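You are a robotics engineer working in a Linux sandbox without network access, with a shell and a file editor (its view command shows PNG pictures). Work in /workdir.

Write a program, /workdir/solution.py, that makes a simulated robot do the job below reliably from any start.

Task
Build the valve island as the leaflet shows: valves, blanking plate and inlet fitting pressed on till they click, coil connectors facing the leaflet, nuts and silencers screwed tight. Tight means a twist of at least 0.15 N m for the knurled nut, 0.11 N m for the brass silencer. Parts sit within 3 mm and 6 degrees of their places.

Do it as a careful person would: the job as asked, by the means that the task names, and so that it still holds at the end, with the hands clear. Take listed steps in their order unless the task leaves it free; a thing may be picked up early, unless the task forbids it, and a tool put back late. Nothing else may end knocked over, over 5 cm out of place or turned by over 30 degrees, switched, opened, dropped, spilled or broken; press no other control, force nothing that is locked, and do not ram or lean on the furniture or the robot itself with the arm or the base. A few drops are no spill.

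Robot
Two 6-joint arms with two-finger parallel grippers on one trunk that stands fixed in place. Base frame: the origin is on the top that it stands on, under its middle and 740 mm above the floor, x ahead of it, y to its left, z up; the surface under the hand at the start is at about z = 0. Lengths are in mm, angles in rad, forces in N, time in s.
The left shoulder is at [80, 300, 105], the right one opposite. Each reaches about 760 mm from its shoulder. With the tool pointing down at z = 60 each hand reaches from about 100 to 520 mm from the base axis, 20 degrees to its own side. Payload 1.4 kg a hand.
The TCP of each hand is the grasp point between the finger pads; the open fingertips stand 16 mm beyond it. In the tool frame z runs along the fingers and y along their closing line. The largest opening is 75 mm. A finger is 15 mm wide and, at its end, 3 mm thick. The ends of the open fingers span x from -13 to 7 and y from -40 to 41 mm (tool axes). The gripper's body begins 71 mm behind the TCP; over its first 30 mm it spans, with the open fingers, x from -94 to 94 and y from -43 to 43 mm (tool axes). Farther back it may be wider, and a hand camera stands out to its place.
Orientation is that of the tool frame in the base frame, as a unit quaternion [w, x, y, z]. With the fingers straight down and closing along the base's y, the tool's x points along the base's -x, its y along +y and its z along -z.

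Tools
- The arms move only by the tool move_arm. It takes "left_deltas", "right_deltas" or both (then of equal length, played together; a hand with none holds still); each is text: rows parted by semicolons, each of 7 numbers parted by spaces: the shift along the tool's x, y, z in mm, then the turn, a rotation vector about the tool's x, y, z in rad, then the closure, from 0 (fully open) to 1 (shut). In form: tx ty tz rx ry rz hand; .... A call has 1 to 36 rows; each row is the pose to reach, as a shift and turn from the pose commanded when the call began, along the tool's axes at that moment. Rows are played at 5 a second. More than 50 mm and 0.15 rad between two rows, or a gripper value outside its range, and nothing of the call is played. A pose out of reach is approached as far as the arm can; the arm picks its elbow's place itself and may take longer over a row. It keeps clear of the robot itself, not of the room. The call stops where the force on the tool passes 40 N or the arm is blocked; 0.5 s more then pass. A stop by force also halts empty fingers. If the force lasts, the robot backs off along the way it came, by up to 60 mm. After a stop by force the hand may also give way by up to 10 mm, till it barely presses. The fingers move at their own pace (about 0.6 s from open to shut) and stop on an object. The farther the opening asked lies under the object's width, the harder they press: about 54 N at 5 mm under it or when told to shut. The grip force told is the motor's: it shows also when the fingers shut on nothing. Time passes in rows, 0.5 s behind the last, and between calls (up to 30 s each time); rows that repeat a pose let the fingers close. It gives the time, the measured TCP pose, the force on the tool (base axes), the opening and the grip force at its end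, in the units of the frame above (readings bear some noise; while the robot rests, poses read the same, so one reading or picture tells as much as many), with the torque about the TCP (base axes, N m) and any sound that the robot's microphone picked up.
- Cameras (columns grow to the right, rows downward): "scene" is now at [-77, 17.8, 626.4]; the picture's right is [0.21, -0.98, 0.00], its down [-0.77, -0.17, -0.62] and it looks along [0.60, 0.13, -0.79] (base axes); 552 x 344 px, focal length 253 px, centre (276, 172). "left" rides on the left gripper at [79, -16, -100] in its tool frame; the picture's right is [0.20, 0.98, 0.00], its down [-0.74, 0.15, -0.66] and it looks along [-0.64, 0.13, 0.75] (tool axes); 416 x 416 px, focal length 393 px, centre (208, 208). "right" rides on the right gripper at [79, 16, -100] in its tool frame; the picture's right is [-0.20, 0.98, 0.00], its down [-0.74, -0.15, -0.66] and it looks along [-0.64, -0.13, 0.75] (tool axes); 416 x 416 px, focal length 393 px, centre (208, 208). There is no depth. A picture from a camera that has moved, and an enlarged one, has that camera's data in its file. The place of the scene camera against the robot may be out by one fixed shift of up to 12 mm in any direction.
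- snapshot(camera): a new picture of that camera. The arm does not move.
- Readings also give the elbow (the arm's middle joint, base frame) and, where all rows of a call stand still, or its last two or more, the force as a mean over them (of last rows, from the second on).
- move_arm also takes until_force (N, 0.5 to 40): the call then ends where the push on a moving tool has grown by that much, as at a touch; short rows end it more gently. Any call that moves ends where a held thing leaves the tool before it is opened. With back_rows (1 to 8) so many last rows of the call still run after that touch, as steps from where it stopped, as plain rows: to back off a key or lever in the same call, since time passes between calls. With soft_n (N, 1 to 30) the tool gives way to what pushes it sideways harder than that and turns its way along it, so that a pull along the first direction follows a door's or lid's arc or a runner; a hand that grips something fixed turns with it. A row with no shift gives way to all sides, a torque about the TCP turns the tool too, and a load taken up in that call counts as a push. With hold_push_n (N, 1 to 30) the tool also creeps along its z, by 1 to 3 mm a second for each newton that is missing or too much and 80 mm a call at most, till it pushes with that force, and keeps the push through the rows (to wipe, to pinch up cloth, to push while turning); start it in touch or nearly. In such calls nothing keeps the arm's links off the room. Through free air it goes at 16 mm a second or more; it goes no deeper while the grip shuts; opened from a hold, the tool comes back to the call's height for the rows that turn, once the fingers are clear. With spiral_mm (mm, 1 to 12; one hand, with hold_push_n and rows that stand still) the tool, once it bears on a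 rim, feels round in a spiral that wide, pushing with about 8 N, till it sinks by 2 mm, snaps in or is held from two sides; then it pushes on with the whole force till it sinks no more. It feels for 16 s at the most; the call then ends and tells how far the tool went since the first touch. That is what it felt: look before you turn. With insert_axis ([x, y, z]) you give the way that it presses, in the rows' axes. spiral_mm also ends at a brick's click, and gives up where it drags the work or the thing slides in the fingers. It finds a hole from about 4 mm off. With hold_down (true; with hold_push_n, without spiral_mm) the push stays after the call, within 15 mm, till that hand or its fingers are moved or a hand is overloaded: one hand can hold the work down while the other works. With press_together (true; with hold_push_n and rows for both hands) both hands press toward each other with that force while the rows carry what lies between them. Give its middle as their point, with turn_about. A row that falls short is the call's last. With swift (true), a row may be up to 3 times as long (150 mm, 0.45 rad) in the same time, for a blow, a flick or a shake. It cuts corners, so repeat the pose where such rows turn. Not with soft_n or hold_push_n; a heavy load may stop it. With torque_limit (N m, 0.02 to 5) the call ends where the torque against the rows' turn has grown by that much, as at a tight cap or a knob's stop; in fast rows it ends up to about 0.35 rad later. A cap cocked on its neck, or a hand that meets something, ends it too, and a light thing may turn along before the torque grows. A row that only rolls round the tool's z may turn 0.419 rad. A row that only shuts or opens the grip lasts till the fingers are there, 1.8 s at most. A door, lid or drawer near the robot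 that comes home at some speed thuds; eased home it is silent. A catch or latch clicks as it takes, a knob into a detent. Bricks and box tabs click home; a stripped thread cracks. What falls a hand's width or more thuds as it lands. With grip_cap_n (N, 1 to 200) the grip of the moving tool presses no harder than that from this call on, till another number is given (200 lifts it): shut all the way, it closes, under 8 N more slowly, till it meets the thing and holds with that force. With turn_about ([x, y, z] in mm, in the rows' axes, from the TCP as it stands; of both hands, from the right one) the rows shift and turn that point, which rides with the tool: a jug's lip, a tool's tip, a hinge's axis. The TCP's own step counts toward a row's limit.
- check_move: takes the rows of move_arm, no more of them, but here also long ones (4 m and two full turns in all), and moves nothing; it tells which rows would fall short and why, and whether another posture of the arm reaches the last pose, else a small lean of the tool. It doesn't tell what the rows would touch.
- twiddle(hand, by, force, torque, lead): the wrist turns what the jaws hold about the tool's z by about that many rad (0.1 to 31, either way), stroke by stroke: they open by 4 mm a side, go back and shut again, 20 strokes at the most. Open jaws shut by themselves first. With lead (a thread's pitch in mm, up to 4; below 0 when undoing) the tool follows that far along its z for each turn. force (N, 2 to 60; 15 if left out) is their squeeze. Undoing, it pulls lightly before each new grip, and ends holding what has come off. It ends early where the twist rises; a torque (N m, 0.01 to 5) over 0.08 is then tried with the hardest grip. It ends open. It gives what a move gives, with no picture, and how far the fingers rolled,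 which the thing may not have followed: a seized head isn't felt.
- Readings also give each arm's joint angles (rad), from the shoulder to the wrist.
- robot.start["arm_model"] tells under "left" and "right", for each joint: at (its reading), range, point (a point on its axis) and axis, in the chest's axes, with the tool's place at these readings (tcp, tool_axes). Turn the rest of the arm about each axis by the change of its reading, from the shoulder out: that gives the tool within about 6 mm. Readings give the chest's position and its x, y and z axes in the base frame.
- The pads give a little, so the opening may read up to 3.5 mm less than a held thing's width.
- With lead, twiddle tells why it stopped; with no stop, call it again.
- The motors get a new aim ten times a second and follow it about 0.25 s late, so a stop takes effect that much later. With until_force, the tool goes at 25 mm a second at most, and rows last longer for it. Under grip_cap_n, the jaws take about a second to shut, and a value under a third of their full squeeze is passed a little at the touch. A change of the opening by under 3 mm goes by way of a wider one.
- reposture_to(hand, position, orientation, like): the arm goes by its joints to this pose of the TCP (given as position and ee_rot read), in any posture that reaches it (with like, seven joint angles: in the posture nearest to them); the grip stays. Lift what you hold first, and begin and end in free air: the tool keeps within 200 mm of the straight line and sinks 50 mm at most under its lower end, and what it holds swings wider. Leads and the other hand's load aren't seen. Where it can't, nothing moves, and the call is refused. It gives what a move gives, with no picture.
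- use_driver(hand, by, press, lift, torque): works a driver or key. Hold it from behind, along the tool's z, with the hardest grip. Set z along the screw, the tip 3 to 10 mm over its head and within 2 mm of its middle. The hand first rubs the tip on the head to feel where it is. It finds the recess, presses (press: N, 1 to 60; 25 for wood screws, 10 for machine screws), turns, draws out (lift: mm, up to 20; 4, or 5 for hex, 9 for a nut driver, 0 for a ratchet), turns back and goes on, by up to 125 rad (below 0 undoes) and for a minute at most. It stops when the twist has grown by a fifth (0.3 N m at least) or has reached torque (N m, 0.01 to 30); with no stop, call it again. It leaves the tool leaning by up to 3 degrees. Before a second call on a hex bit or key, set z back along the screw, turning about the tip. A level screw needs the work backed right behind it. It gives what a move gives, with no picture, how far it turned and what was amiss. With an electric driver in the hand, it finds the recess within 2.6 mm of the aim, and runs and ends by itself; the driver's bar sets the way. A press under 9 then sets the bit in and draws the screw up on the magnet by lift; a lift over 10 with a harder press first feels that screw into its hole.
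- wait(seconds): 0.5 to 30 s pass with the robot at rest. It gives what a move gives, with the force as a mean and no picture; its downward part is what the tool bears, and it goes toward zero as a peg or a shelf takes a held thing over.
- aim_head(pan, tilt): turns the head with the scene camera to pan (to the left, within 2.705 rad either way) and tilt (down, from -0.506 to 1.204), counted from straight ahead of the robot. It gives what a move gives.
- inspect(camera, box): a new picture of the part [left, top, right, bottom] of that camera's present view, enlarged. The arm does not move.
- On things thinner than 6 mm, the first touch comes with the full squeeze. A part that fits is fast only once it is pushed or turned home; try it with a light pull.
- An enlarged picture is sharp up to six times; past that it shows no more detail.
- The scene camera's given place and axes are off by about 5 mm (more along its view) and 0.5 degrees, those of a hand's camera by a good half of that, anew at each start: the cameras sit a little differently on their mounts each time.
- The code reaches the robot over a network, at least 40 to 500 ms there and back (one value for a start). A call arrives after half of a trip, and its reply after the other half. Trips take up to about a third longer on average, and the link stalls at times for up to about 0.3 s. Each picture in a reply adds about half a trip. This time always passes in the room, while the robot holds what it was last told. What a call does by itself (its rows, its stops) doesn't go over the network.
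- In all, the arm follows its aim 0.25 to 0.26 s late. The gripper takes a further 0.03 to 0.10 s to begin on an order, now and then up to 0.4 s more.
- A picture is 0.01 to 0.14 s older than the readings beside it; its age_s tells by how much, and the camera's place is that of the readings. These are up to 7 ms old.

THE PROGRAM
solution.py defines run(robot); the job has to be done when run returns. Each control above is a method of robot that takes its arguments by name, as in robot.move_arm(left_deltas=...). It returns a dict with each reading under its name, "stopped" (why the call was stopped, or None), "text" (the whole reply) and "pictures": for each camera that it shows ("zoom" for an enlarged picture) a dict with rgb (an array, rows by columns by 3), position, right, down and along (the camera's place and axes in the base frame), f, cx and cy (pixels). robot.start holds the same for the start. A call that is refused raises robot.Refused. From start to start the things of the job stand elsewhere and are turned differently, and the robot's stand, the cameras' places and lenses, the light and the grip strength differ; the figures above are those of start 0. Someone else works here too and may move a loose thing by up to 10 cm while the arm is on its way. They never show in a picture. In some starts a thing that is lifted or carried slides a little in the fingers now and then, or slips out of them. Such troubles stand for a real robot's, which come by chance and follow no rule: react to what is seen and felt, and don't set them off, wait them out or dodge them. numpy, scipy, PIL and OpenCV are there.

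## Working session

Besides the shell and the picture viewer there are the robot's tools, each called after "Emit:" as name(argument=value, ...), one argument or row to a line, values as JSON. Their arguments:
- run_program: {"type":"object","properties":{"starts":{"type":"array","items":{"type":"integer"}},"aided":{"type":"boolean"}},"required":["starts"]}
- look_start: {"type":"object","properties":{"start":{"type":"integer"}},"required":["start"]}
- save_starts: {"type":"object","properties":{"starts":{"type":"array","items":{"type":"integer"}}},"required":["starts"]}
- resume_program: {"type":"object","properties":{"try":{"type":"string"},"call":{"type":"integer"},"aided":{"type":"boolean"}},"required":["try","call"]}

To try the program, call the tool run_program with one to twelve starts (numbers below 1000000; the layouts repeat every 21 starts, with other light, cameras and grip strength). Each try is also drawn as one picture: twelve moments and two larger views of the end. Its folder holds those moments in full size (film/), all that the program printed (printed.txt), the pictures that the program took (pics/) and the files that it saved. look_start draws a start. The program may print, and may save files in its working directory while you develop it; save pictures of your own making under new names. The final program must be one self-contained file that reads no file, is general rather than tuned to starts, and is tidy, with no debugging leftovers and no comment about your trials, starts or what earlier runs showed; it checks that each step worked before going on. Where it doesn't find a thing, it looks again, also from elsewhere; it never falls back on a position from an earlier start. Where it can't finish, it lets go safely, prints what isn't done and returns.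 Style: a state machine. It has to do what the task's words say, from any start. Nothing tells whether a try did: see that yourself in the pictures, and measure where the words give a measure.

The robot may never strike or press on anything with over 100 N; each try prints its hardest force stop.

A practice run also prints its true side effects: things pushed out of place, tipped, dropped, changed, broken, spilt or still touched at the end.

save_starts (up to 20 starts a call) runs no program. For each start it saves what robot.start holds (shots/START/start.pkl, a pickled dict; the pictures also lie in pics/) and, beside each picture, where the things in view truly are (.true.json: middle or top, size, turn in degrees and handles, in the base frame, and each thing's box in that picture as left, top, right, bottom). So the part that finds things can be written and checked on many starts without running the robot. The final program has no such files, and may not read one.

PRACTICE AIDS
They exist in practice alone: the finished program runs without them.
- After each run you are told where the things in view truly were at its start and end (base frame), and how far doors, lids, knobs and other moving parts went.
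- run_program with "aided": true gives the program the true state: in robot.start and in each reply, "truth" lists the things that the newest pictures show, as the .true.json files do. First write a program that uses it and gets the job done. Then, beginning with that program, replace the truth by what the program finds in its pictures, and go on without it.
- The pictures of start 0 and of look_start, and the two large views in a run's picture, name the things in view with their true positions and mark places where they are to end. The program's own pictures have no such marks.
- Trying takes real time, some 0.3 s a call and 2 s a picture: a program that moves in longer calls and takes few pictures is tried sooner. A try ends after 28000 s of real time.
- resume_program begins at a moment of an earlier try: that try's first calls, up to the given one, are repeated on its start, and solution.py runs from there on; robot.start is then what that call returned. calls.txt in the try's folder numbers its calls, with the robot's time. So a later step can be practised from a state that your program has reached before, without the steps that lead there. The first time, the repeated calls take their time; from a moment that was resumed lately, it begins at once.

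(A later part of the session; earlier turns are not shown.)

```bash
cd /workdir; cat src/h_world.py src/i_plan.py
```

```text
# ----------------------------------------------------------------------------------------------------------
# What is known of the workplace
# ----------------------------------------------------------------------------------------------------------

# How high over its place a part first meets the pins, the hole or the stem.
MEETS_AT = {"silencer": 9.0, "fitting": 13.0, "coil": 38.0, "nut": 10.0}

# Of those that are screwed: the thread's length and pitch, how high up the fingertips take them, and N m for tight.
Thread = collections.namedtuple("Thread", "length pitch grip_height tight")
THREADS = {"silencer": Thread(5.0, 1.67, 20.0, 0.11), "nut": Thread(8.0, 1.25, 4.5, 0.15)}

CELL = 10.0
CELLS_X, CELLS_Y = np.arange(-700, 701, CELL), np.arange(-400, 401, CELL)


class Slot:
    """A place on the island, in the manifold's frame, and the leaflet's step in which it is filled."""

    def __init__(self, step, kind, x, y, z, under=None):
        self.step, self.kind, self.shape, self.seat, self.under = step, kind, SHAPES[kind], shift(x, y, z), under
        self.meets_at, self.thread = MEETS_AT.get(kind, 7.2), THREADS.get(kind)
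        self.rests_at = self.thread.length if self.thread else 0.0
        self.clicks = not self.thread and kind != "coil"
        self.filled = self.fast = self.done = False
        self.troubles = 0

    def __str__(self):
        name = self.kind + " valve" * (self.kind in VALVE_COLOURS)
        return f"{name} on the {self.under}" if self.under else name


def island_slots(order):
    slots = [Slot(2, "silencer", x, 0, DECK - 9) for x in EXHAUSTS] + [Slot(3, "fitting", INLET, 0, DECK - 14)]
    for x, kind in zip(STATIONS, order):
        slots.append(Slot(3 if kind == "plate" else 4, kind, x, 0, DECK))
        if kind != "plate":
            slots.append(Slot(5, "coil", x, STEM_Y - COIL_HOLE_Y, DECK + 28, slots[-1]))
            slots.append(Slot(6, "nut", x, STEM_Y, DECK + 56, slots[-1]))
    return sorted(slots, key=lambda s: s.step)


class World:
    """Things are (shape, pose, how far in mm the pose may be off)."""

    def __init__(self, arms):
        self.arms, self.M = arms, None
        self.fixtures, self.slots, self.loose = [(POLE, pose(), 12)], [], []
        self.not_found, self.failed_poses = [], []
        self.bare = np.zeros((len(CELLS_Y), len(CELLS_X)), bool)

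    def fixed_things(self, but=()):
        things = self.fixtures + [(s.shape, self.M @ s.seat, 4) for s in self.slots if s.filled and s not in but]
        for arm in self.arms:
            if arm not in but:
                things += [(shape, T, 10) for shape, T in [(FOOT, shift(*arm.foot)), *arm.body(arm.q, arm.width)]]
        return things

    def obstacles(self, *but):
        """All things but these arms, parts and slots."""
        return self.fixed_things(but) + [(p.shape, p.T, 3) for p in self.loose if p not in but]

    def island(self):
        """The manifold with the parts on it that can sit in one way only, and the other parts on it."""
        exact = [s for s in self.slots if s.done and s.clicks and s.kind not in ROUND]
        solids = [solid.moved(s.seat) for s in exact for solid in s.shape.solids]
        marks = [(apply(s.seat, ring), colour) for s in exact for ring, colour in s.shape.marks]
        others = [(s.shape, self.M @ s.seat, 1.5) for s in self.slots if s.filled and s not in exact]
        return Shape(MANIFOLD.solids + solids, MANIFOLD.marks + marks), others

    def left_over(self, kind):
        return COUNTS[kind] - sum(s.filled and s.kind == kind for s in self.slots)

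    def missing(self):
        """The kinds of which fewer loose parts are known than there must be."""
        return [k for k in SHAPES if sum(p.kind == k and p.quality > CERTAIN for p in self.loose) < self.left_over(k)]

    def notice(self, viewer, picture, centre, span):
        """Takes in what a picture shows of the table within a square round the centre, and gives the parts there."""
        def in_view(part):
            inside = np.abs((part.middle - centre) @ self.M[:3, :2]).max() < span
            return inside and picture.shows(picture.project(apply(part.T, part.shape.corners))).all()

        known = self.fixed_things([viewer]) + [(OUTLETS, self.M, 2)] + (viewer.covers(2) if viewer in self.arms else [])
        evidence = Evidence(picture, viewer.table, centre, known)
        pixels = plane_pixels(evidence.picture, self.M, CELLS_X, CELLS_Y)
        self.bare |= evidence.picture.shows(pixels) & (sample(evidence.table * ~evidence.covered, pixels) > 0.7)
        self.loose = [p for p in self.loose if not (in_view(p) and evidence.denies(p.shape, p.T))]
        found = list(filter(in_view, find_parts(evidence, list(filter(self.left_over, SHAPES)), centre, 1.4 * span)))
        for part in found:
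            rivals = [p for p in self.loose if p.overlaps(part)]
            if all(part.merit > p.merit * (0.5 if p.kind == part.kind else 1) for p in rivals):
                self.loose = [p for p in self.loose if p not in rivals] + [part]
        return [p for p in found if p in self.loose]

    def forget_surplus(self):
        """Keeps as many of each kind as there must be; what a close look did not find before counts less."""
        ranked = sorted(self.loose, key=lambda p: -p.quality / (1 + sum(map(p.overlaps, self.not_found))))
        self.loose = [p for kind in SHAPES for p in [p for p in ranked if p.kind == kind][:self.left_over(kind)]]

    def free_spots(self, part):
        """A few places on the bare table where this part could be set down, within easy reach of one arm or both."""
        free = cv2.morphologyEx(np.uint8(self.bare), cv2.MORPH_CLOSE, disc(2))
        for shape, T, _ in self.obstacles(part, *self.arms) + [(FOOT, shift(*arm.foot), 0) for arm in self.arms]:
            fill(free, (apply(inv(self.M) @ T, shape.corners)[:, :2] - [CELLS_X[0], CELLS_Y[0]]) / CELL, 0)
        room = CELL * cv2.distanceTransform(np.pad(free, 1), cv2.DIST_L2, 5)[1:-1, 1:-1].ravel()
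        points = apply(self.M, np.dstack(np.meshgrid(CELLS_X, CELLS_Y, 0)).reshape(-1, 3))
        near, far = (norm(points - arm.foot) for arm in self.arms)
        worth = 3 * np.minimum(room, part.shape.radius + 45) - 0.1 * norm(points - part.middle)
        worth[room < part.shape.radius + 12] = -np.inf
        spots = []
        for strain in (np.abs(near - 300), np.maximum(near, far), np.abs(near - 420), np.abs(near - 340)):
            best = np.argmax(worth - 0.6 * strain)
            if np.isfinite(worth[best]):
                spots.append(points[best])
                worth[norm(points - points[best]) < 60] = -np.inf
        return spots
# ----------------------------------------------------------------------------------------------------------
# Planning: ways for an arm, and the grips that bring a part to its place
# ----------------------------------------------------------------------------------------------------------

PAD, TIP = np.array([-2.0, 0.0, 8.0]), np.array([1.0, 0.0, 16.0])
SELF_MARGIN, TRAVEL_MARGIN = 10.0, 15.0
FOLDED = np.array([0.0, -14.0, 110.0, 82.0, 0.0, 0.0]) * DEG

# Where the pads may take a part: the axis that they close along, the point between them, the width, and a penalty.
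VALVE_HOLDS = [(0, (0, -4, 16), 26, 0), (0, (0, -20, 22), 26, 1.5), (0, (0, 20, 19), 26, 2), (0, (0, -27, 28), 26, 5),
               (0, (0, 27, 24), 26, 5), (1, (0, 0, 17), 70, 8), (2, (0, -16, 17), 34, 1)]
HOLDS = {
    "plate": [(0, (0, 0, 12.5), 26, 0), (0, (0, -20, 12.5), 26, 2), (0, (0, 20, 12.5), 26, 2), (0, (0, 0, 8), 26, 1),
              (0, (0, 0, 4), 26, 1), (1, (0, 0, 12.5), 70, 8), (1, (0, 0, 4), 70, 8), (2, (0, 0, 8), 16, 1)],
    "coil": [(0, (0, -6, 14), 24, 0), (0, (0, -6, 21), 24, 1), (0, (0, -16, 24), 24, 4), (1, (0, 0, 14), 44, 3),
             (2, (0, -8, 14), 28, 1)],
    "nut": [(0, (0, 0, 12), 22, 0), (0, (0, 0, 8), 22, 1), (0, (0, 0, 5), 22, 2), (2, (0, 0, 8), 16, 4)],
    "silencer": [(0, (0, 0, 27), 16, 0), (0, (0, 0, 35), 16, 1.5), (0, (0, 3, 27), 16, 2), (0, (0, -3, 27), 16, 2),
                 (2, (0, 0, 21.5), 43, 5)],
    "fitting": [(0, (0, 0, 28), 17.5, 0), (0, (0, 0, 34), 17.5, 1.5), (0, (0, 3, 29), 17.5, 2),
                (0, (0, -3, 29), 17.5, 2), (2, (0, 0, 20), 40, 5)],
    **{colour: VALVE_HOLDS for colour in VALVE_COLOURS},
}


def pointing_down(yaw, tilt=0.0):
    """The tool's orientation with its fingers down, their ends swung by tilt toward the heading yaw."""
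    return rz(yaw) @ ry(math.pi - tilt)


def bearing(arm, point):
    return math.atan2(*(point - arm.foot)[1::-1])


def clearance(arm, q, obstacles, opening=None, most=TRAVEL_MARGIN):
    """How far the arm and its load keep off the obstacles and off the arm itself; bulky links count 3 mm less."""
    body = arm.body(q, arm.width if opening is None else opening)
    front = body[:1] + ([(arm.load.shape, body[0][1] @ arm.load.T)] if arm.load and opening is None else [])
    own = gap(front + body[1:3], [(FOOT, shift(*arm.foot)), body[5]], SELF_MARGIN)
    if own < SELF_MARGIN:
        return own - SELF_MARGIN
    return min(gap(front, obstacles, most), gap(body[1:], obstacles, most + 3) - 3, lowest(body[1:]) - 3)


def height(arm, q):
    """Of the lowest point of the hand and its load."""
    hand = arm.body(q, arm.width)[:3]
    return lowest(hand + ([(arm.load.shape, hand[0][1] @ arm.load.T)] if arm.load else []))


def plan_route(arm, goal, obstacles):
    """Joint postures that take the arm to the goal: up by the shoulder, across, if need be folded, and down."""
    def lifted(q, level):
        while height(arm, q) < level and q[1] > -45 * DEG:
            q = q - np.eye(6)[1] * DEG
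        return q

    def least_clearance(route, enough):
        least = TRAVEL_MARGIN
        for a, b in zip([start] + route, route):
            for q in np.linspace(a, b, int(np.abs(b - a) @ [600, 600, 400, 250, 180, 130] / 35) + 2)[1:]:
                least = min(least, clearance(arm, q, obstacles), height(arm, q))
                if least < enough:
                    return least
        return least

    start, routes = arm.q, []
    for level in (85, 135, 190):
        routes.append([lifted(start, level), lifted(goal, level), goal])
    for route, roll in itertools.product(routes[:2], (0, -90 * DEG, 90 * DEG)):
        routes.append([route[0], *(np.r_[q[0], FOLDED[1:5], roll] for q in (start, goal)), *route[1:]])
    if norm(offset(arm.true_pose(goal), arm.tool)[:2]) < 60:
        routes.insert(0, [goal])
    wanted = min(min(clearance(arm, q, obstacles), height(arm, q)) for q in (start, goal)) - 2
    for enough in (wanted, min(wanted - 2, 6)):
        for route in routes:
            if least_clearance(route, enough) >= enough:
                return route
    raise Trouble(f"no clear way for the {arm.side} arm")


def plan_view(arm, target, obstacles, distance=220, roll=0.0):
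    """A posture from which the hand's camera looks down on the target past the fingers, as steeply as it can."""
    sight = unit(arm.mount[:3, 2] - 0.2 * arm.mount[:3, 1])
    poses, costs = [], []
    for tilt, sway, twist, stretch in itertools.product(range(0, 66, 5), (0, -20, 20), (0, -40, 40, -90, 90),
                                                        (1, 1.25, 1.6, 2)):
        R = pointing_down(bearing(arm, target), tilt * DEG) @ rx(sway * DEG) @ rz(roll + twist * DEG)
        poses.append(pose(R, target - R @ (arm.mount[:3, 3] + distance * stretch * sight)))
        costs.append(math.acos(-R[2] @ sight) / DEG + 40 * stretch + 0.6 * abs(sway) + 0.5 * abs(twist))
    postures, room = arm.postures(np.array(poses))
    options = []
    for i in np.argsort(costs):
        q, eye = postures[i], apply(poses[i], arm.mount[:3, 3])
        if options and costs[i] > min(options)[0]:
            break
        if room[i] > 3 * DEG and height(arm, q) > 85 and clearance(arm, q, obstacles, most=25) >= 25:
            hidden = any(shape.hides(apply(inv(T), [target]), apply(inv(T), eye), -1)[0] for shape, T, _ in obstacles)
            options.append((costs[i] + 70 * hidden, i))
    if not options:
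        raise Trouble(f"no view for the {arm.side} hand")
    return postures[min(options)[1]]


@functools.lru_cache(maxsize=None)
def grips(kind):
    """All ways to hold a part: the tool's poses in the part's frame, the widths and the penalties."""
    found = []
    for axis, point, width, penalty in HOLDS[kind]:
        for side in (1,) if kind in ROUND and axis == 0 else (1, -1):
            y, z = side * np.eye(3)[axis], np.eye(3)[axis - 1]
            for turn in np.arange(36) * 10 * DEG:
                tool = pose(np.c_[np.cross(y, z), y, z] @ ry(turn), point) @ shift(*-PAD)
                found.append((tool, width, penalty))
    return tuple(np.array(column) for column in zip(*found))


def off_the_table(tools):
    """Which of these poses of the tool keep the hand's camera, heel and fingertips above the table."""
    points, least = np.array([[90, 0, -115, 1], [-99, 0, -58, 1], [7, 0, 16, 1], [-4, 0, 16, 1]]), [19, 5, -1.5, -1.5]
    return (tools[..., 2, :] @ points.T > least).all(-1)


def rate_grip(arm, tool, width, part, obstacles):
    """The best opening for fingers that come down round a (shape, pose), and the play that they then have."""
    q, high = arm.above(tool, (0, 40))
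    if gap(arm.body(q, width)[1:3], [part], 4) < 4:
        return width, 0.0
    options = []
    for spare in (9, 6, 4, 2.5):
        opening = min(width + 2 * spare, FULL_OPENING)
        play = min((opening - width) / 2, clearance(arm, q, obstacles, opening, 9))
        if options and play <= options[-1][1] and opening < options[-1][0]:
            break
        options.append((opening, play))
    opening, play = options[-1]
    return opening, min(play, clearance(arm, high, obstacles, opening, 9))


class Move:
    """An arm takes a part that lies at `source` with the tool at `grip` in the part's frame, and brings it to `target`."""

    def __init__(self, arm, grip, width, play, source, target, final):
        self.arm, self.grip, self.width, self.play = arm, grip, width, play
        self.source, self.target, self.final = source, target, final


def plan_move(world, part, slot, aside=False, coming=()):
    """The first move of the cheapest series that brings a part to its slot, or None.

    Between two moves the part is set down, to be taken anew from another side or by the other arm.
    aside: the first move has to end on a free spot of the table.
    coming: things that are not there yet, but are to count as obstacles.
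    """
    tools, widths, penalties = grips(part.kind)
    stops = [part.T, world.M @ shift(z=slot.rests_at) @ slot.seat]
    for spot, rest in itertools.product(world.free_spots(part), rest_poses(part.kind)[:1 if upright(part.T) else None]):
        yaws = [0] if part.kind in ROUND and abs(rest[2, 2]) > 0.9 else np.arange(12) * 30 * DEG
        stops += [pose(rz(yaw), spot) @ rest for yaw in yaws]
    spins = np.array([pose(rz(a)) for a in np.arange(24 if part.kind in ROUND else 1) * 15 * DEG])
    hands = (np.array(stops)[:, None] @ spins)[:, :, None] @ tools

    # A stable part may be let go askew, where the hand would otherwise meet the table.
    askew = np.zeros(hands.shape[:3])
    for _ in range(0 if upright(part.T) or part.kind in ("silencer", "fitting") else 2):
        low = ~off_the_table(hands) & (np.arange(len(stops)) > 1)[:, None, None]
        askew += low
        for side in (-1, 1):
            chosen = low & (side * hands[..., 2, 0] > 0.4)
            hands[chosen] = shift(z=2) @ hands[chosen] @ pose(ry(-side * 10 * DEG), PAD) @ shift(*-PAD)

    usable = (np.abs(hands[..., 2, 1]) < 0.14) & (hands[..., 2, 2] < -0.45) & off_the_table(hands)
    usable[1] &= not slot.thread or widths < 30
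    rise = np.zeros(hands.shape)
    rise[1, ..., 2, 3] = slot.meets_at - slot.rests_at + 8
    costs = np.full((len(world.arms), *usable.shape), np.inf)
    for arm, cost in zip(world.arms, costs):
        room = np.minimum(arm.postures(hands[usable])[1], arm.postures((hands + rise)[usable])[1]) / DEG
        cost[usable] = np.where(room > 2.5, np.clip(7 - room, 0, None) ** 2 / 8, np.inf)
        if slot.thread:
            first_stroke = np.cumprod([np.isfinite(np.roll(cost[1], k, 0)) for k in range(12)], 0).sum(0)
            cost[1] += 20 / (1 + first_stroke)
        cost += 4 * hands[..., 2, 0] ** 2 + penalties + 2 * askew + 4 * (arm is not world.arms[0])
        cost += np.clip(4 - (hands[..., 2, :] @ [*TIP, 1]), 0, None)

    # Nearness to other things is dear to reckon, so it is added only for the grips of the series that looks best.
    plays = {}
    for _ in range(300):
        series = cheapest_series(np.where(askew > 0, np.inf, costs), costs, aside)
        if series is None:
            return None
        if plays.keys() >= set(series):
            (a, _, _, g), (_, stop, _, _) = series[:2]
            source, target = (hands[index[1:]] @ inv(tools[g]) for index in series[:2])
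            return Move(world.arms[a], tools[g], widths[g], plays[series[0]], source, target, stop == 1)
        for index in set(series) - plays.keys():
            arm, hand, g = world.arms[index[0]], hands[index[1:]], index[3]
            obstacles = [*world.obstacles(part, arm, world.arms[0]), *coming]
            play = plays[index] = rate_grip(arm, hand, widths[g], (part.shape, hand @ inv(tools[g])), obstacles)[1]
            costs[index] += max(0.0, 7 - play) ** 2 / 3 if play > 1.2 else np.inf
            costs[index] += 6 * sum(norm(offset(hand, T) * [1, 1, 1, 50, 50, 50]) < 15 for T in world.failed_poses)
    return None


def cheapest_series(taking, leaving, aside):
    """Indices (arm, stop, spin, grip), by turns of taking and leaving the part, from stop 0 to stop 1; or None."""
    take, leave = taking.min(2), leaving.min(2)
    to_go = [np.where(np.arange(take.shape[1]) == 1, 0, np.inf)]
    for _ in range(3):
        holding = (leave + to_go[-1][:, None]).min(1, keepdims=True)
        to_go.append(np.minimum(to_go[-1], 8 + (take + holding).min((0, 2))))
    to_go[-1][:1 + aside] = np.inf
    series, stop = [], 0
    while stop != 1:
        onward = leave + to_go.pop()[:, None]
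        total = take[:, stop] + onward.min(1)
        if not np.isfinite(total.min()):
            return None
        a, g = np.unravel_index(total.argmin(), total.shape)
        series.append((a, stop, taking[a, stop, :, g].argmin(), g))
        stop = onward[a, :, g].argmin()
        series.append((a, stop, leaving[a, stop, :, g].argmin(), g))
    return series


def plan_touch(arm, points, orientations, opening, obstacles):
    """The first orientation with which the fingertips can bear down on each of the points, or None.

    Gives the tool's pose at the first point, and the point of the tool that touches.
    """
    corners = np.vstack([s.corners for s in finger_shape(opening).solids[:2]])
    for R in orientations:
        heights = corners @ R[2]
        contact = corners[heights < heights.min() + 0.8].mean(0)
        tools = np.array([pose(R, point - R @ contact) for point in points])
        postures, room = arm.postures(shift(z=8) @ tools)
        if min(room.min(), arm.postures(tools)[1].min()) > 1.5 * DEG:
            if all(clearance(arm, q, obstacles, opening, 3) >= 3 for q in postures):
                return tools[0], contact
    return None


def plan_slide(world, part):
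    """How closed fingers can slide a part toward an arm and into the open: arm, tool's pose, contact and shift."""
    column = part.middle * [1, 1, 0] + np.arange(0, 150, 0.25)[:, None] * UP
    top = column[np.argmin(part.shape.distance(apply(inv(part.T), column)).clip(0) - 0.01 * column[:, 2])]
    others = world.obstacles(part, *world.arms)
    ways = []
    for heading in np.arange(24) * 15 * DEG:
        steps = np.arange(0, 121, 8)[:, None] * rz(heading)[:, 0]
        gaps = np.array([gap([(part.shape, shift(*step) @ part.T)], others) for step in steps])
        clear = np.minimum.accumulate(gaps) >= min(gaps[0], 8)
        for arm, (step, room) in itertools.product(world.arms, list(zip(steps[clear], gaps[clear]))[3:]):
            strain = max(abs(norm(top + step - arm.foot) - 350) - 150, 0)
            ways.append((0.5 * strain - room + 0.1 * norm(step) + 10 * (arm is not world.arms[0]), arm, step))
    for _, arm, step in sorted(ways, key=lambda way: way[0])[:30]:
        orientations = [pointing_down(bearing(arm, top) + sway * DEG, tilt * DEG) @ rz(roll * DEG)
                        for tilt in range(0, 81, 4) for sway in (0, -20, 20) for roll in (0, -90, 90)]
        touch = plan_touch(arm, (top, top + step / 2, top + step), orientations, 0, others)
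        if touch:
            return arm, *touch, step
    return None


def plan_strokes(arm, centre, drop, opening, obstacles):
    """The longest clockwise run of tool poses whose fingers reach down round a point, and can sink with it by drop."""
    runs = []
    for tilt in (0, 8, 15, 22, 30):
        hand = pose(pointing_down(0, tilt * DEG)) @ shift(*-PAD)
        hand = shift(z=-lowest([(finger_shape(opening), hand)])) @ hand
        tools = np.array([pose(rz(bearing(arm, centre) + a * DEG), centre) for a in np.arange(105, -106, -7.5)]) @ hand
        postures, room = arm.postures(shift(z=-drop) @ tools)
        room = np.minimum(room, arm.postures(tools)[1])
        usable = [r > 2 * DEG and clearance(arm, q, obstacles, opening, 3) >= 2 for q, r in zip(postures, room)]
        for good, run in itertools.groupby(range(len(tools)), usable.__getitem__):
            run = tools[list(run)]
            runs.append((good * len(run) - 0.15 * tilt, run))
    worth, run = max(runs, key=lambda r: r[0])
    if worth <= 0:
        raise Trouble("no room to turn")
    return run
```

```bash
cd /workdir; cat src/j_skills.py
```

```text
# ----------------------------------------------------------------------------------------------------------
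# What an arm does with the help of its camera
# ----------------------------------------------------------------------------------------------------------

class Worker:
    """An arm at work. `local` is the manifold's pose as its camera last saw it from close by."""

    def __init__(self, arm, world):
        self.arm, self.world, self.local = arm, world, None

    # Getting about

    def move(self, path, **options):
        if not self.arm.follow(path, **options):
            raise Trouble(f"the {self.arm.side} arm fell short")

    def travel(self, goal):
        route = plan_route(self.arm, goal, self.world.obstacles(self.arm))
        self.move([q for q in route for _ in range(2)][:-1])

    def rise(self, by):
        self.move(self.arm.above(self.arm.tool, np.linspace(0, by, int(by / 7) + 2)[1:]))

    def approach(self, tool, over):
        """Travels to well over a pose of the tool, and comes down to so far over it."""
        high, *path = self.arm.above(tool, over + np.array([18, 12, 6, 0]))
        self.travel(high)
        self.move(path)

    def set_opening(self, opening):
        if abs(self.arm.width - opening) > 1:
            self.arm.grip([opening])

    def let_go(self, obstacles):
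        """Eases the fingers open as far as there is room, and takes them up off the part."""
        arm = self.arm
        T = arm.tool @ arm.load.T
        opening = rate_grip(arm, arm.tool, arm.width + 1, (Shape([box(*[0, 1] * 3)]), T), obstacles)[0]
        arm.grip([arm.width + 3.5, arm.width + 3.5, opening])
        top, arm.load = apply(T, arm.load.shape.corners)[:, 2].max(), None
        self.rise(max(top + 8 - height(arm, arm.q), 20))

    # Looking

    def sight(self, span):
        """Finds the island in the hand's picture within span mm, and so learns more of the arm's errors."""
        arm, M = self.arm, self.world.M
        island, covers = self.world.island()
        picture, covers = arm.picture(), covers + arm.covers(2)
        centre = picture.on_level(picture.middle - [0, 80], DECK)
        T = search(island, M, picture, centre, span, np.arange(-6, 7, 3) * DEG, covers)
        fit = fit_edges(island, T, [picture], [30, 30, 30, 0.1, 0.1, 0.1], covers, reach=6, rounds=7)
        tool, lever = M @ inv(fit.T) @ arm.tool, np.eye(6)
        lever[:3, 3:] = -np.cross(np.eye(3), tool[:3, 3] - M[:3, 3])
        trace("sight", fit.support, fit.count, d6(offset(tool, arm.tool)))
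        show("sight", picture, [(island, fit.T)], covers)
        if fit.support > 0.6 and fit.count > 100:
            arm.learn(tool, lever @ fit.spread @ lever.T)
            if arm.table is None:
                arm.table = table_colour(picture, fit.T)

    def look_at(self, point, span):
        """Goes to look down on the table round a point, and gives the parts there."""
        self.travel(plan_view(self.arm, point, self.world.obstacles(self.arm)))
        return self.world.notice(self.arm, self.arm.picture(), point, span)

    def close_up(self, shape, T, margin):
        return self.arm.picture(apply(T, shape.corners), margin)

    def fit_part(self, kind, T, picture, span, sigma, covers):
        """Fits a part that is expected at T, give or take span mm; a hexagon is tried at several turns."""
        shape, fits = SHAPES[kind], []
        for turn in (0, 20, -20) if kind in ("silencer", "fitting") else (0,):
            guess = T @ pose(rz(turn * DEG))
            found = search(shape, guess, picture, apply(T, shape.centre), span, covers=covers, grain=0.6)
            guess[:3, 3] += apply(found, shape.centre) - apply(guess, shape.centre)
            fits.append(fit_edges(shape, guess, [picture], sigma, covers, reach=1.5 + span / 10, rounds=6))
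        return max(fits, key=lambda f: f.support)

    def locate(self, part, span):
        """Measures a part that lies just under the fingers."""
        covers = self.arm.covers(1.5) + [(s, T, 1) for s, T, _ in self.world.obstacles(part, *self.world.arms)]
        picture = self.close_up(part.shape, part.T, span + 3)
        fit = self.fit_part(part.kind, part.T, picture, span, [4, 4, 4, 0.012, 0.012, 0.12], covers)
        trace("locate", fit.support, d6(offset(fit.T, part.T)))
        show("locate", picture, [(part.shape, fit.T)], covers)
        if fit.support < 0.45:
            raise Trouble(f"the {part.kind} is not where it was")
        part.T = fit.T

    def measure_load(self):
        """Measures how the part sits between the fingers; it may have slid."""
        arm, load = self.arm, self.arm.load
        T = arm.tool @ load.T
        picture = self.close_up(load.shape, T, 7)
        axes = np.kron(np.eye(2), arm.tool[:3, :3])
        stiffness = axes @ np.diag(np.array([2, 1, 2, 0.012, 0.03, 0.015]) ** -2) @ axes.T
        fit = self.fit_part(load.kind, T, picture, 7, stiffness, arm.covers()[:1])
        trace("load", fit.support, d6(offset(inv(arm.tool) @ fit.T, load.T)), arm.width)
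        show("load", picture, [(load.shape, fit.T)], arm.covers()[:1])
        if fit.support < 0.4:
            raise Trouble(f"the {load.kind} is not held as it should be")
        load.T = inv(arm.tool) @ fit.T

    def measure_island(self):
        island, covers = self.world.island()
        picture, covers = self.arm.picture(), covers + self.arm.covers(1.5)
        fit = fit_edges(island, self.world.M, [picture], [2.5, 2.5, 2.5, 0.005, 0.005, 0.008], covers, reach=5, rounds=7)
        trace("island", fit.support, fit.count, d6(offset(fit.T, self.world.M)))
        show("island", picture, [(island, fit.T)], covers)
        if fit.support < 0.5:
            raise Trouble("the island is not where it should be")
        self.local = fit.T

    def measure_seated(self, slot, height_over):
        """How far a part on the island is off its place, which it is expected to be so high over."""
        self.measure_island()
        seat = self.local @ slot.seat
        covers = self.arm.covers(1.5) + [(MANIFOLD, self.local, -0.5)]
        covers += [(s.shape, self.local @ s.seat, -0.3) for s in self.world.slots if s.filled and s is not slot]
        T = shift(z=height_over) @ seat
        picture = self.close_up(slot.shape, T, 10)
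        fit = self.fit_part(slot.kind, T, picture, 8, [2, 2, 2, 0.02, 0.02, 0.1], covers)
        fit = fit_edges(slot.shape, fit.T, [picture], [0.15, 0.15, 9, 0.02, 0.02, 9], covers, reach=2, prior=T)
        trace("seated", fit.support, d6(offset(fit.T, seat)))
        show("seated", picture, [(slot.shape, fit.T)], covers)
        return fit

    # Putting a part in

    def hand_for(self, T):
        """The tool's pose that brings the load to T; a round one is turned no more than it has to be."""
        arm = self.arm
        return (spun_like(T, arm.tool @ arm.load.T) if arm.load.kind in ROUND else T) @ inv(arm.load.T)

    def height_over(self, slot):
        return (inv(self.local @ slot.seat) @ self.arm.tool @ self.arm.load.T)[2, 3]

    def enter(self, slot, aside):
        """Lines the load up just over its pins, hole or stem, shifted by aside, and dips it. True if it went in."""
        arm = self.arm
        for over in (3.5, 2.5):
            self.measure_load()
            self.measure_island()
            foot = arm.load.T[:3, 3]
            way = arm.jacobian(arm.q, foot)[:3, 1]
            goal = shift(*(aside + slot.meets_at * UP + (over + 1) * way / way[2] - UP)) @ self.local @ slot.seat
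            ok = arm.settle(self.hand_for(goal), foot)
            trace("settled", ok, d6(offset(arm.tool @ shift(*foot), self.hand_for(goal) @ shift(*foot))))
        arm.dip(9, foot)
        trace("dipped", slot.meets_at - self.height_over(slot), d6(offset(arm.tool, self.hand_for(self.local @ slot.seat))))
        return self.height_over(slot) < max(slot.meets_at - 3.5, slot.rests_at + 1.5)

    def bear_down(self, point, forces):
        """Pushes harder and harder till something clicks, and eases off. True if the click has held."""
        for force in forces:
            if "snap" not in self.arm.heard.split("pop")[-1]:
                self.arm.push(force, point)
        self.arm.push(0, point)
        return "snap" in self.arm.heard.split("pop")[-1]

    def stroke(self, tools, sink):
        """Turns what the fingers hold through these poses while it sinks, and gives the twist against it at the end."""
        tools = np.array([shift(z=-sink * share) @ T for share, T in zip(np.linspace(0, 1, len(tools)), tools)])
        self.move(self.arm.solve(tools, 0.0), grip_cap_n=SCREW_GRIP)
        return self.arm.moment[2]


SCREW_GRIP = 28.0
```

```bash
cd /workdir; cat src/k_job.py
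```

```text
# ----------------------------------------------------------------------------------------------------------
# The job
# ----------------------------------------------------------------------------------------------------------

State = enum.Enum("State", "FIND_MANIFOLD READ_LEAFLET SURVEY CALIBRATE CHOOSE SEARCH EXAMINE SLIDE FETCH SET_DOWN "
                           "INSERT SEAT PRESS SCREW VERIFY RECOVER FINISH")
MOST_TROUBLES = 12


class Job:
    """Each state is the method of its name, and gives the next state. Trouble in any of them leads to RECOVER."""

    def __init__(self, robot):
        self.robot, self.head = robot, Head(robot)
        self.world = World([Arm(robot, side) for side in ("left", "right")])
        self.worker = Worker(self.world.arms[0], self.world)
        self.slot = self.part = self.move = self.slide_plan = None
        self.searches, self.troubles = 0, 0

    @property
    def arm(self):
        return self.worker.arm

    def run(self, state=State.FIND_MANIFOLD):
        while state:
            checkpoint(self, state)
            try:
                state = getattr(self, state.name.lower())()
            except (Trouble, self.robot.Refused) as trouble:
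                trace("TROUBLE", trouble)
                self.troubles += 1
                state = State.RECOVER if self.troubles < MOST_TROUBLES else State.FINISH

    # Keeping the arms out of the way

    def parking(self, arm, swung_out):
        azimuth, radius = (-arm.sign * 70 * DEG, 280) if swung_out else (arm.first_azimuth, 160)
        return arm.joints_for(pose(pointing_down(azimuth), arm.foot + rz(azimuth) @ [radius - 18, 0, 140]))

    def park(self, arm, swung_out):
        goal = self.parking(arm, swung_out)
        if np.abs(arm.q - goal).max() > 5 * DEG:
            Worker(arm, self.world).travel(goal)

    def employ(self, arm):
        """Parks the other arm. True if this one is ready for work, False if it has yet to be calibrated."""
        if arm is not self.arm:
            self.park(self.arm, self.arm is self.world.arms[0])
            self.worker = Worker(arm, self.world)
        return arm.calibrated

    # Getting to know the workplace

    def find_manifold(self):
        world, head = self.world, self.head
        pictures = itertools.chain([head.whole], (head.face(np.array([350, y, 0])) for y in (0, 250, -250)))
        rough = next((T for T in map(spot_manifold, pictures) if T is not None), None)
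        if rough is not None:
            world.arms.sort(key=lambda arm: norm(arm.foot - rough[:3, 3]))
        for arm in world.arms:
            arm.anchor()
            goal = self.parking(arm, rough is not None and arm is world.arms[0])
            arm.play([np.r_[arm.q[0], goal[1:]], goal])
        if rough is None:
            raise Trouble("no manifold in sight")
        self.worker = Worker(world.arms[0], world)
        head.face(rough[:3, 3])
        picture = head.picture(apply(rough, MANIFOLD.corners), 40)
        M = fit_manifold(picture, rough)
        if M is None:
            raise Trouble("the manifold can't be made out")
        head.table, head.correction = table_colour(picture, M), shift(z=-M[2, 3])
        world.M = pose(rz(yaw_of(M)), M[:3, 3] * [1, 1, 0])
        world.fixtures += [(MANIFOLD, world.M, 4), (MANIFOLD_BASE, world.M, 4)]
        rack = find_rack(head.picture(apply(world.M, rectangle(-200, 200, 70, 170, 20)), 30), world.M)
        if rack is not None:
            world.fixtures.append((RACK, rack, 4))
        return State.READ_LEAFLET

    def read_leaflet(self):
        world = self.world
        for swung_out, margin in ((True, 50), (True, 120), (False, 80)):
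            self.park(self.arm, swung_out)
            picture = self.head.picture(apply(world.M, box(-250, 250, 220, 400, 0, 265).corners[[0, 1, 6, 7]]), margin)
            sheet = find_leaflet(picture, world.M)
            order = sheet is not None and read_order(self.head.picture(apply(sheet, [147, 65, 0]), 70), sheet)
            trace("leaflet", sheet is not None, order)
            if order:
                world.fixtures.append((EASEL, pose(rz(yaw_of(sheet)), sheet[:3, 3] * [1, 1, 0]), 8))
                world.slots = island_slots(order)
                return State.SURVEY
        raise Trouble("the leaflet can't be read")

    def scan_table(self, near, enough):
        """Goes over the table with the head camera, from a point outward, till enough() holds."""
        world = self.world
        tiles = [apply(world.M, rectangle(x - 100, x + 100, y - 100, y + 100, 20))
                 for x in range(-600, 601, 200) for y in (-200, 0, 200)]
        for tile in sorted(tiles, key=lambda t: norm(t.mean(0) - near)):
            if not enough():
                world.notice(self.head, self.head.picture(tile, 45), tile.mean(0), 112)

    def survey(self):
        self.scan_table(apply(self.world.M, [-2000, 0, 0]), lambda: False)
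        self.world.forget_surplus()
        return State.CALIBRATE

    def calibrate(self):
        """Has the hand look at the manifold from several postures; this also shows what lies behind it."""
        world, worker, arm = self.world, self.worker, self.arm
        worker.set_opening(FULL_OPENING)
        views = [(apply(world.M, [x, 20, DECK]), roll * DEG) for x, roll in ((-130, 0), (130, 0), (0, 50), (0, -50))]
        for target, roll in sorted(views[:2], key=lambda view: norm(view[0] - arm.foot)) + views[2:]:
            worker.travel(plan_view(arm, target, world.obstacles(arm), roll=roll))
            if arm.mount is arm.told_mount:
                arm.find_fingers()
                trace("fingers", d6(offset(arm.mount, arm.told_mount)))
            if arm.mount is not arm.told_mount:
                worker.sight(20 if arm.sightings else 40)
            if arm.sightings and world.missing():
                world.notice(arm, arm.picture(), target, 110)
        arm.calibrated = len(arm.sightings) >= 3
        trace("errors", arm.errors[:6] / DEG, arm.errors[6:9], arm.errors[9:] / DEG)
        if not arm.calibrated:
            raise Trouble(f"the {arm.side} hand doesn't find the manifold")
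        return State.SEARCH if world.missing() and not self.searches else State.CHOOSE

    def search(self):
        """Looks for missing parts: with the head, the arm out of the way now here and now there, then with the hand."""
        world, main = self.world, self.world.arms[0]
        self.searches += 1
        near = world.M[:3, 3] if self.part is None else self.part.middle
        self.employ(main)
        for swung_out in (True, False):
            if world.missing():
                self.park(main, swung_out)
                self.scan_table(near, lambda: not world.missing())
        nooks = apply(world.M, [(x, y, 10) for x in (-240, -80, 80, 240) for y in (-80, 70, 170)])
        for point in sorted(nooks, key=lambda p: norm(p - near)):
            if world.missing() and norm(point - main.foot) > 120:
                self.worker.look_at(point, 100)
        world.forget_surplus()
        if self.slot and not any(p.kind == self.slot.kind for p in world.loose):
            self.troubles += 3
            raise Trouble(f"no {self.slot.kind} is to be found")
        return State.CHOOSE

    # Deciding

    def choose(self):
        """Picks the next part of the leaflet's present step, nearest first, and the way to handle it."""
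        world = self.world
        world.forget_surplus()
        waiting = [s for s in world.slots if not s.done]
        if not waiting:
            return State.FINISH
        self.slot = min(waiting, key=lambda s: (s.step, not s.filled))
        if self.slot.filled:
            return State.VERIFY
        pairs = [(p, s) for p in world.loose for s in waiting if p.kind == s.kind and not s.filled]
        pairs.sort(key=lambda pair: norm(pair[0].middle - world.arms[0].foot))
        due = [(p, s) for p, s in pairs if s.step == self.slot.step]
        if not due:
            return State.SEARCH
        for part, slot in pairs:
            if slot.step > 3 and not part.spaced:
                coming = [(s.shape, world.M @ s.seat, 4) for s in waiting if s.step <= slot.step and s is not slot]
                move = plan_move(world, part, slot, True, coming)
                if gap([(part.shape, part.T)], coming, 80) < 80 and (move is None or move.play < 3):
                    trace("hemmed in", part.kind)
                    state = self.take_on(part, slot, aside=slot.step > self.slot.step)
                    if state:
                        return state
                part.spaced = True
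        for part, slot in due:
            state = self.take_on(part, slot, aside=False)
            if state:
                return state
        stuck = due[0][0]
        for part, slot in pairs:
            if part is not stuck and gap([(part.shape, part.T)], [(stuck.shape, stuck.T)], 40) < 40:
                state = self.take_on(part, slot, aside=True)
                if state:
                    return state
        self.part, self.slide_plan = stuck, plan_slide(world, stuck)
        if self.slide_plan is None:
            stuck.checked = False
            raise Trouble(f"the {stuck.kind} can't be got at")
        return State.SLIDE if self.employ(self.slide_plan[0]) else State.CALIBRATE

    def take_on(self, part, slot, aside):
        """The state that begins to move this part, or None if it can't be gripped."""
        self.part = part
        if not part.checked:
            return State.EXAMINE
        self.move = plan_move(self.world, part, slot, aside)
        if self.move is None:
            return None
        self.slot = slot
        return State.FETCH if self.employ(self.move.arm) else State.CALIBRATE

    def examine(self):
        """Has a hand look at the part from close by, which tells how it lies and whether it is still there."""
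        world, part = self.world, self.part
        arm = min(world.arms, key=lambda a: abs(norm(part.middle - a.foot) - 380) - 150 * (a is self.arm))
        if not self.employ(arm):
            return State.CALIBRATE
        self.worker.travel(plan_view(arm, part.middle, world.obstacles(arm, part)))
        world.loose.remove(part)
        picture = arm.picture()
        found = [p for p in world.notice(arm, picture, part.middle, 110) if p.kind == part.kind]
        show("examine", picture, [(p.shape, p.T) for p in world.loose])
        trace("examine", part.kind, [(p.quality, d6(offset(p.T, part.T))) for p in found])
        for p in found:
            p.checked = norm(p.middle - part.middle) < 45
        if not any(p.checked for p in found):
            world.not_found.append(part)
            raise Trouble(f"the {part.kind} is not where it was")
        return State.CHOOSE

    # Handling a loose part

    def slide(self):
        worker, part = self.worker, self.part
        arm, tool, contact, step = self.slide_plan
        worker.set_opening(0)
        worker.approach(tool, 15)
        before, part.checked = part.middle, False
        worker.locate(part, 15)
        tool = shift(*(part.middle - before)) @ tool
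        arm.settle(shift(z=8) @ tool, contact, 1.5, 3.0, 3 * DEG)
        arm.dip(10, contact)
        arm.push(3, contact)
        trace("touch", apply(arm.tool, contact) - apply(tool, contact))
        worker.move([arm.pushing(q, 3, contact) for q in arm.line(arm.tool, shift(*step) @ arm.tool, 4)])
        trace("slid", apply(arm.tool, contact) - apply(tool, contact), step)
        part.T = shift(*step) @ part.T
        worker.rise(45)
        return State.CHOOSE

    def fetch(self):
        world, worker, arm, part, move = self.world, self.worker, self.arm, self.part, self.move

        def hand():
            return (spun_like(part.T, move.source) if part.kind in ROUND else part.T) @ move.grip

        opening, play = rate_grip(arm, hand(), move.width, (part.shape, part.T), world.obstacles(part, arm))
        trace("fetch", arm.side, part.kind, "tilt", math.asin(hand()[2, 0]) / DEG, "width", move.width, opening, play, move.final)
        world.failed_poses.append(hand())
        part.checked = False
        worker.set_opening(opening)
        over = max(hand()[2, 3], apply(part.T, part.shape.corners)[:, 2].max()) + 22 - hand()[2, 3]
        worker.approach(hand(), over)
        worker.locate(part, 14)
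        for stage in np.arange(min(over, 24), 0, -12 if play > 5 else -6):
            high = arm.true_pose(arm.above(hand(), [stage])[0])
            worker.move(arm.line(arm.tool, high, 6))
            arm.settle(high, TIP, max(0.6, play / 4), 3.0, 2 * DEG)
            if stage == 12:
                worker.locate(part, 4)
        worker.move(arm.line(arm.tool, shift(z=1) @ hand(), 4))
        arm.settle(hand(), PAD, 1.0, 1.2, 1.2 * DEG)
        trace("at grip", d6(offset(arm.tool, hand())))
        held = inv(arm.tool) @ part.T
        arm.grip([0])
        if abs(arm.width + 0.6 - move.width) > 3.5:
            raise Trouble(f"the fingers did not close on the {part.kind}")
        world.failed_poses.pop()
        world.loose.remove(part)
        planned = inv(hand()) @ part.T
        arm.load = Part(part.kind, nudge(planned, offset(held, planned) * [1, 0, 1, 0, 1, 0]), part.score, part.quality)
        worker.rise(25)
        worker.measure_load()
        return State.INSERT if move.final else State.SET_DOWN

    def set_down(self):
        world, worker, arm, part = self.world, self.worker, self.arm, self.part

        def hand():
            held = arm.load.T
            return self.move.target @ inv(spun_like(held, inv(self.move.grip)) if part.kind in ROUND else held)

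        worker.approach(hand(), 10)
        worker.measure_load()
        middle = apply(arm.load.T, part.shape.centre)
        arm.settle(shift(z=6) @ hand(), middle, 5.0, 2.0, 1.5 * DEG)
        arm.dip(9, middle)
        arm.push(2, middle)
        T = arm.tool @ arm.load.T
        trace("set down", d6(offset(arm.tool, hand())))
        part.T, part.spaced = shift(z=-lowest([(part.shape, T)])) @ T, True
        worker.let_go(world.obstacles(arm))
        world.loose.append(part)
        return State.EXAMINE

    # Building

    def insert(self):
        """Carries the part over its place and gets it onto its pins or stem, or into its hole."""
        worker, arm, slot = self.worker, self.arm, self.slot
        held = spun_like(arm.load.T, inv(self.move.grip)) if slot.kind in ROUND else arm.load.T
        worker.approach(self.move.target @ inv(held), slot.meets_at - slot.rests_at + 10)
        worker.sight(12)
        arm.heard = ""
        ahead = unit((arm.tool @ arm.mount)[:3, 2] * [1, 1, 0])
        for along, across in ((0, 0), (1.2, 0), (-1.2, 0), (0, 1.2), (0, -1.2)):
            if worker.enter(slot, along * ahead + across * np.cross(UP, ahead)):
                return State.SEAT
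            arm.dip(worker.height_over(slot) - slot.meets_at - 5, arm.load.T[:3, 3])
        raise Trouble(f"the {slot} does not go in")

    def seat(self):
        """Takes the part down to its place and pushes it home, or gives it its first turn."""
        world, worker, arm, slot = self.world, self.worker, self.arm, self.slot
        foot = arm.load.T[:3, 3]
        if slot.thread:
            arm.push(2, foot)
            centre, obstacles = (arm.tool @ arm.load.T)[:3, 3], world.obstacles(arm)
            tools = [pose(rz(-a * DEG), centre) @ shift(*-centre) @ arm.tool for a in np.arange(0, 181, 7.5)]
            postures, room = arm.postures(np.array(tools))
            clear = [r > DEG and clearance(arm, q, obstacles, arm.width + 8, 3) >= 2 for q, r in zip(postures, room)]
            tools = tools[:1 + np.cumprod(clear[1:]).sum()]
            twist = worker.stroke(tools, 1.5)
            trace("first stroke", len(tools) * 7.5, twist, worker.height_over(slot))
        else:
            worker.move(arm.line(arm.tool, worker.hand_for(shift(z=-1) @ worker.local @ slot.seat), 3))
            trace("down", d6(offset(arm.tool @ arm.load.T, worker.local @ slot.seat)), arm.heard)
            slot.fast = worker.bear_down(foot, (3, 5, 7, 10) if slot.clicks else (3,)) or not slot.clicks
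            trace("pushed", d6(offset(arm.tool @ arm.load.T, worker.local @ slot.seat)), arm.heard)
        worker.let_go(world.obstacles(arm))
        slot.filled = True
        return State.VERIFY

    def verify(self):
        """Looks at a part on the island: is it there, and does it have to be pressed, screwed or put right?"""
        world, worker, arm, slot = self.world, self.worker, self.arm, self.slot
        top = apply(world.M @ slot.seat, slot.shape.high * UP)
        if norm(apply(arm.tool, TIP) - top) > 40:
            worker.travel(plan_view(arm, top, world.obstacles(arm), 170))
            worker.sight(15)
        fit = worker.measure_seated(slot, 0 if slot.fast else slot.rests_at)
        miss = offset(fit.T, worker.local @ slot.seat)
        self.standing = miss[2]
        if fit.support < 0.35:
            slot.filled = slot.fast = False
            raise Trouble(f"the {slot} is not in its place")
        if not slot.fast:
            return State.SCREW if slot.thread else State.PRESS
        slot.done, self.troubles = True, 0
        return State.CHOOSE

    def press(self):
        """Presses on top of a part that has not clicked."""
        world, worker, arm, slot = self.world, self.worker, self.arm, self.slot
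        top = apply(worker.local @ slot.seat, [0, -4, 34] if slot.kind in VALVE_COLOURS else slot.shape.high * UP)
        yaws = yaw_of(world.M) + np.array([90, -90, *([0, 180] if slot.kind not in VALVE_COLOURS else [])]) * DEG
        opening = 8 if slot.kind in ROUND else 14
        orientations = [pointing_down(yaw, tilt * DEG) for tilt in range(0, 41, 5) for yaw in yaws]
        touch = plan_touch(arm, [top], orientations, opening, world.obstacles(arm, slot))
        if touch is None:
            raise Trouble(f"the {slot} can't be pressed")
        tool, contact = touch
        worker.set_opening(opening)
        worker.approach(tool, self.standing + 8)
        worker.measure_island()
        arm.settle(shift(z=self.standing + 3) @ tool, contact, 0.8, 1.5, 1.5 * DEG)
        arm.heard = ""
        arm.dip(5, contact)
        slot.fast = worker.bear_down(contact, (5, 9, 14, 20))
        trace("pressed", apply(arm.tool, contact) - top, arm.heard)
        worker.rise(40 if slot.kind in VALVE_COLOURS else 15)
        if not slot.fast:
            raise Trouble(f"the {slot} does not click")
        return State.VERIFY

    def screw(self):
        """Turns the part stroke by stroke till it has twice held against more than the twist that is asked for."""
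        world, worker, arm, slot = self.world, self.worker, self.arm, self.slot
        thread, opening = slot.thread, HOLDS[slot.kind][0][2] + 13
        standing = float(np.clip(self.standing, 0, thread.length))
        centre = apply(worker.local @ slot.seat, (thread.grip_height + standing) * UP)
        stack = [s for s in world.slots if s.seat[0, 3] == slot.seat[0, 3]]
        tools = plan_strokes(arm, centre, standing, opening, world.obstacles(arm, *stack))
        advance = thread.pitch * (len(tools) - 1) * 7.5 / 360
        trace("strokes", len(tools) * 7.5 - 7.5, math.acos(-tools[0][2, 2]) / DEG)
        worker.set_opening(opening)
        worker.approach(tools[0], 26)
        worker.move(arm.above(tools[0], (20, 15, 10, 5, 1)))
        sunk = tight = 0
        for _ in range(int((thread.length + 5) / advance)):
            arm.settle(shift(z=-sunk) @ tools[0], PAD, 1.5, 1.5, 3 * DEG)
            arm.grip([0, 0], SCREW_GRIP)
            if abs(arm.width + 13 - opening) > 4:
                raise Trouble(f"the fingers did not close on the {slot}")
            sink = min(advance, standing - sunk)
            twist = worker.stroke(shift(z=-sunk) @ tools, sink)
            trace("stroke", twist, arm.width, d6(offset(arm.tool @ shift(*PAD), shift(z=-sunk - sink) @ tools[-1] @ shift(*PAD))))
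            sunk, tight = sunk + sink, tight + 1 if twist > thread.tight + 0.02 else 0
            arm.grip([opening])
            if tight == 2:
                worker.rise(28)
                slot.fast = True
                return State.VERIFY
            worker.move(arm.solve(shift(z=-sunk) @ tools[::-1], 0.0))
        raise Trouble(f"the {slot} does not get tight")

    # Trouble, and the end

    def recover(self):
        """Takes the hand up and away from whatever went wrong."""
        world, worker, arm = self.world, self.worker, self.arm
        arm.anchor()
        if not world.slots:
            return State.FIND_MANIFOLD if world.M is None else State.READ_LEAFLET
        if arm.load and arm.width > 5:
            worker.rise(20)
            return State.INSERT if self.move.final else State.SET_DOWN
        if arm.load:
            self.part.T, arm.load = arm.tool @ arm.load.T, None
        if arm.opening == 0 and arm.width > 2:
            arm.grip([arm.width + 10])
        if height(arm, arm.q) < 110:
            worker.rise(min(120 - height(arm, arm.q), 60))
        return State.CHOOSE if arm.calibrated else State.CALIBRATE

    def finish(self):
        try:
            self.park(self.arm, self.arm is self.world.arms[0])
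        except (Trouble, self.robot.Refused) as trouble:
            print("The arm could not be parked:", trouble)
        undone = [str(s) for s in self.world.slots if not s.done] if self.world.slots else ["all of it"]
        print("Not done: " + ", ".join(undone) if undone else "The valve island is built.")


def run(robot):
    Job(robot).run()
```

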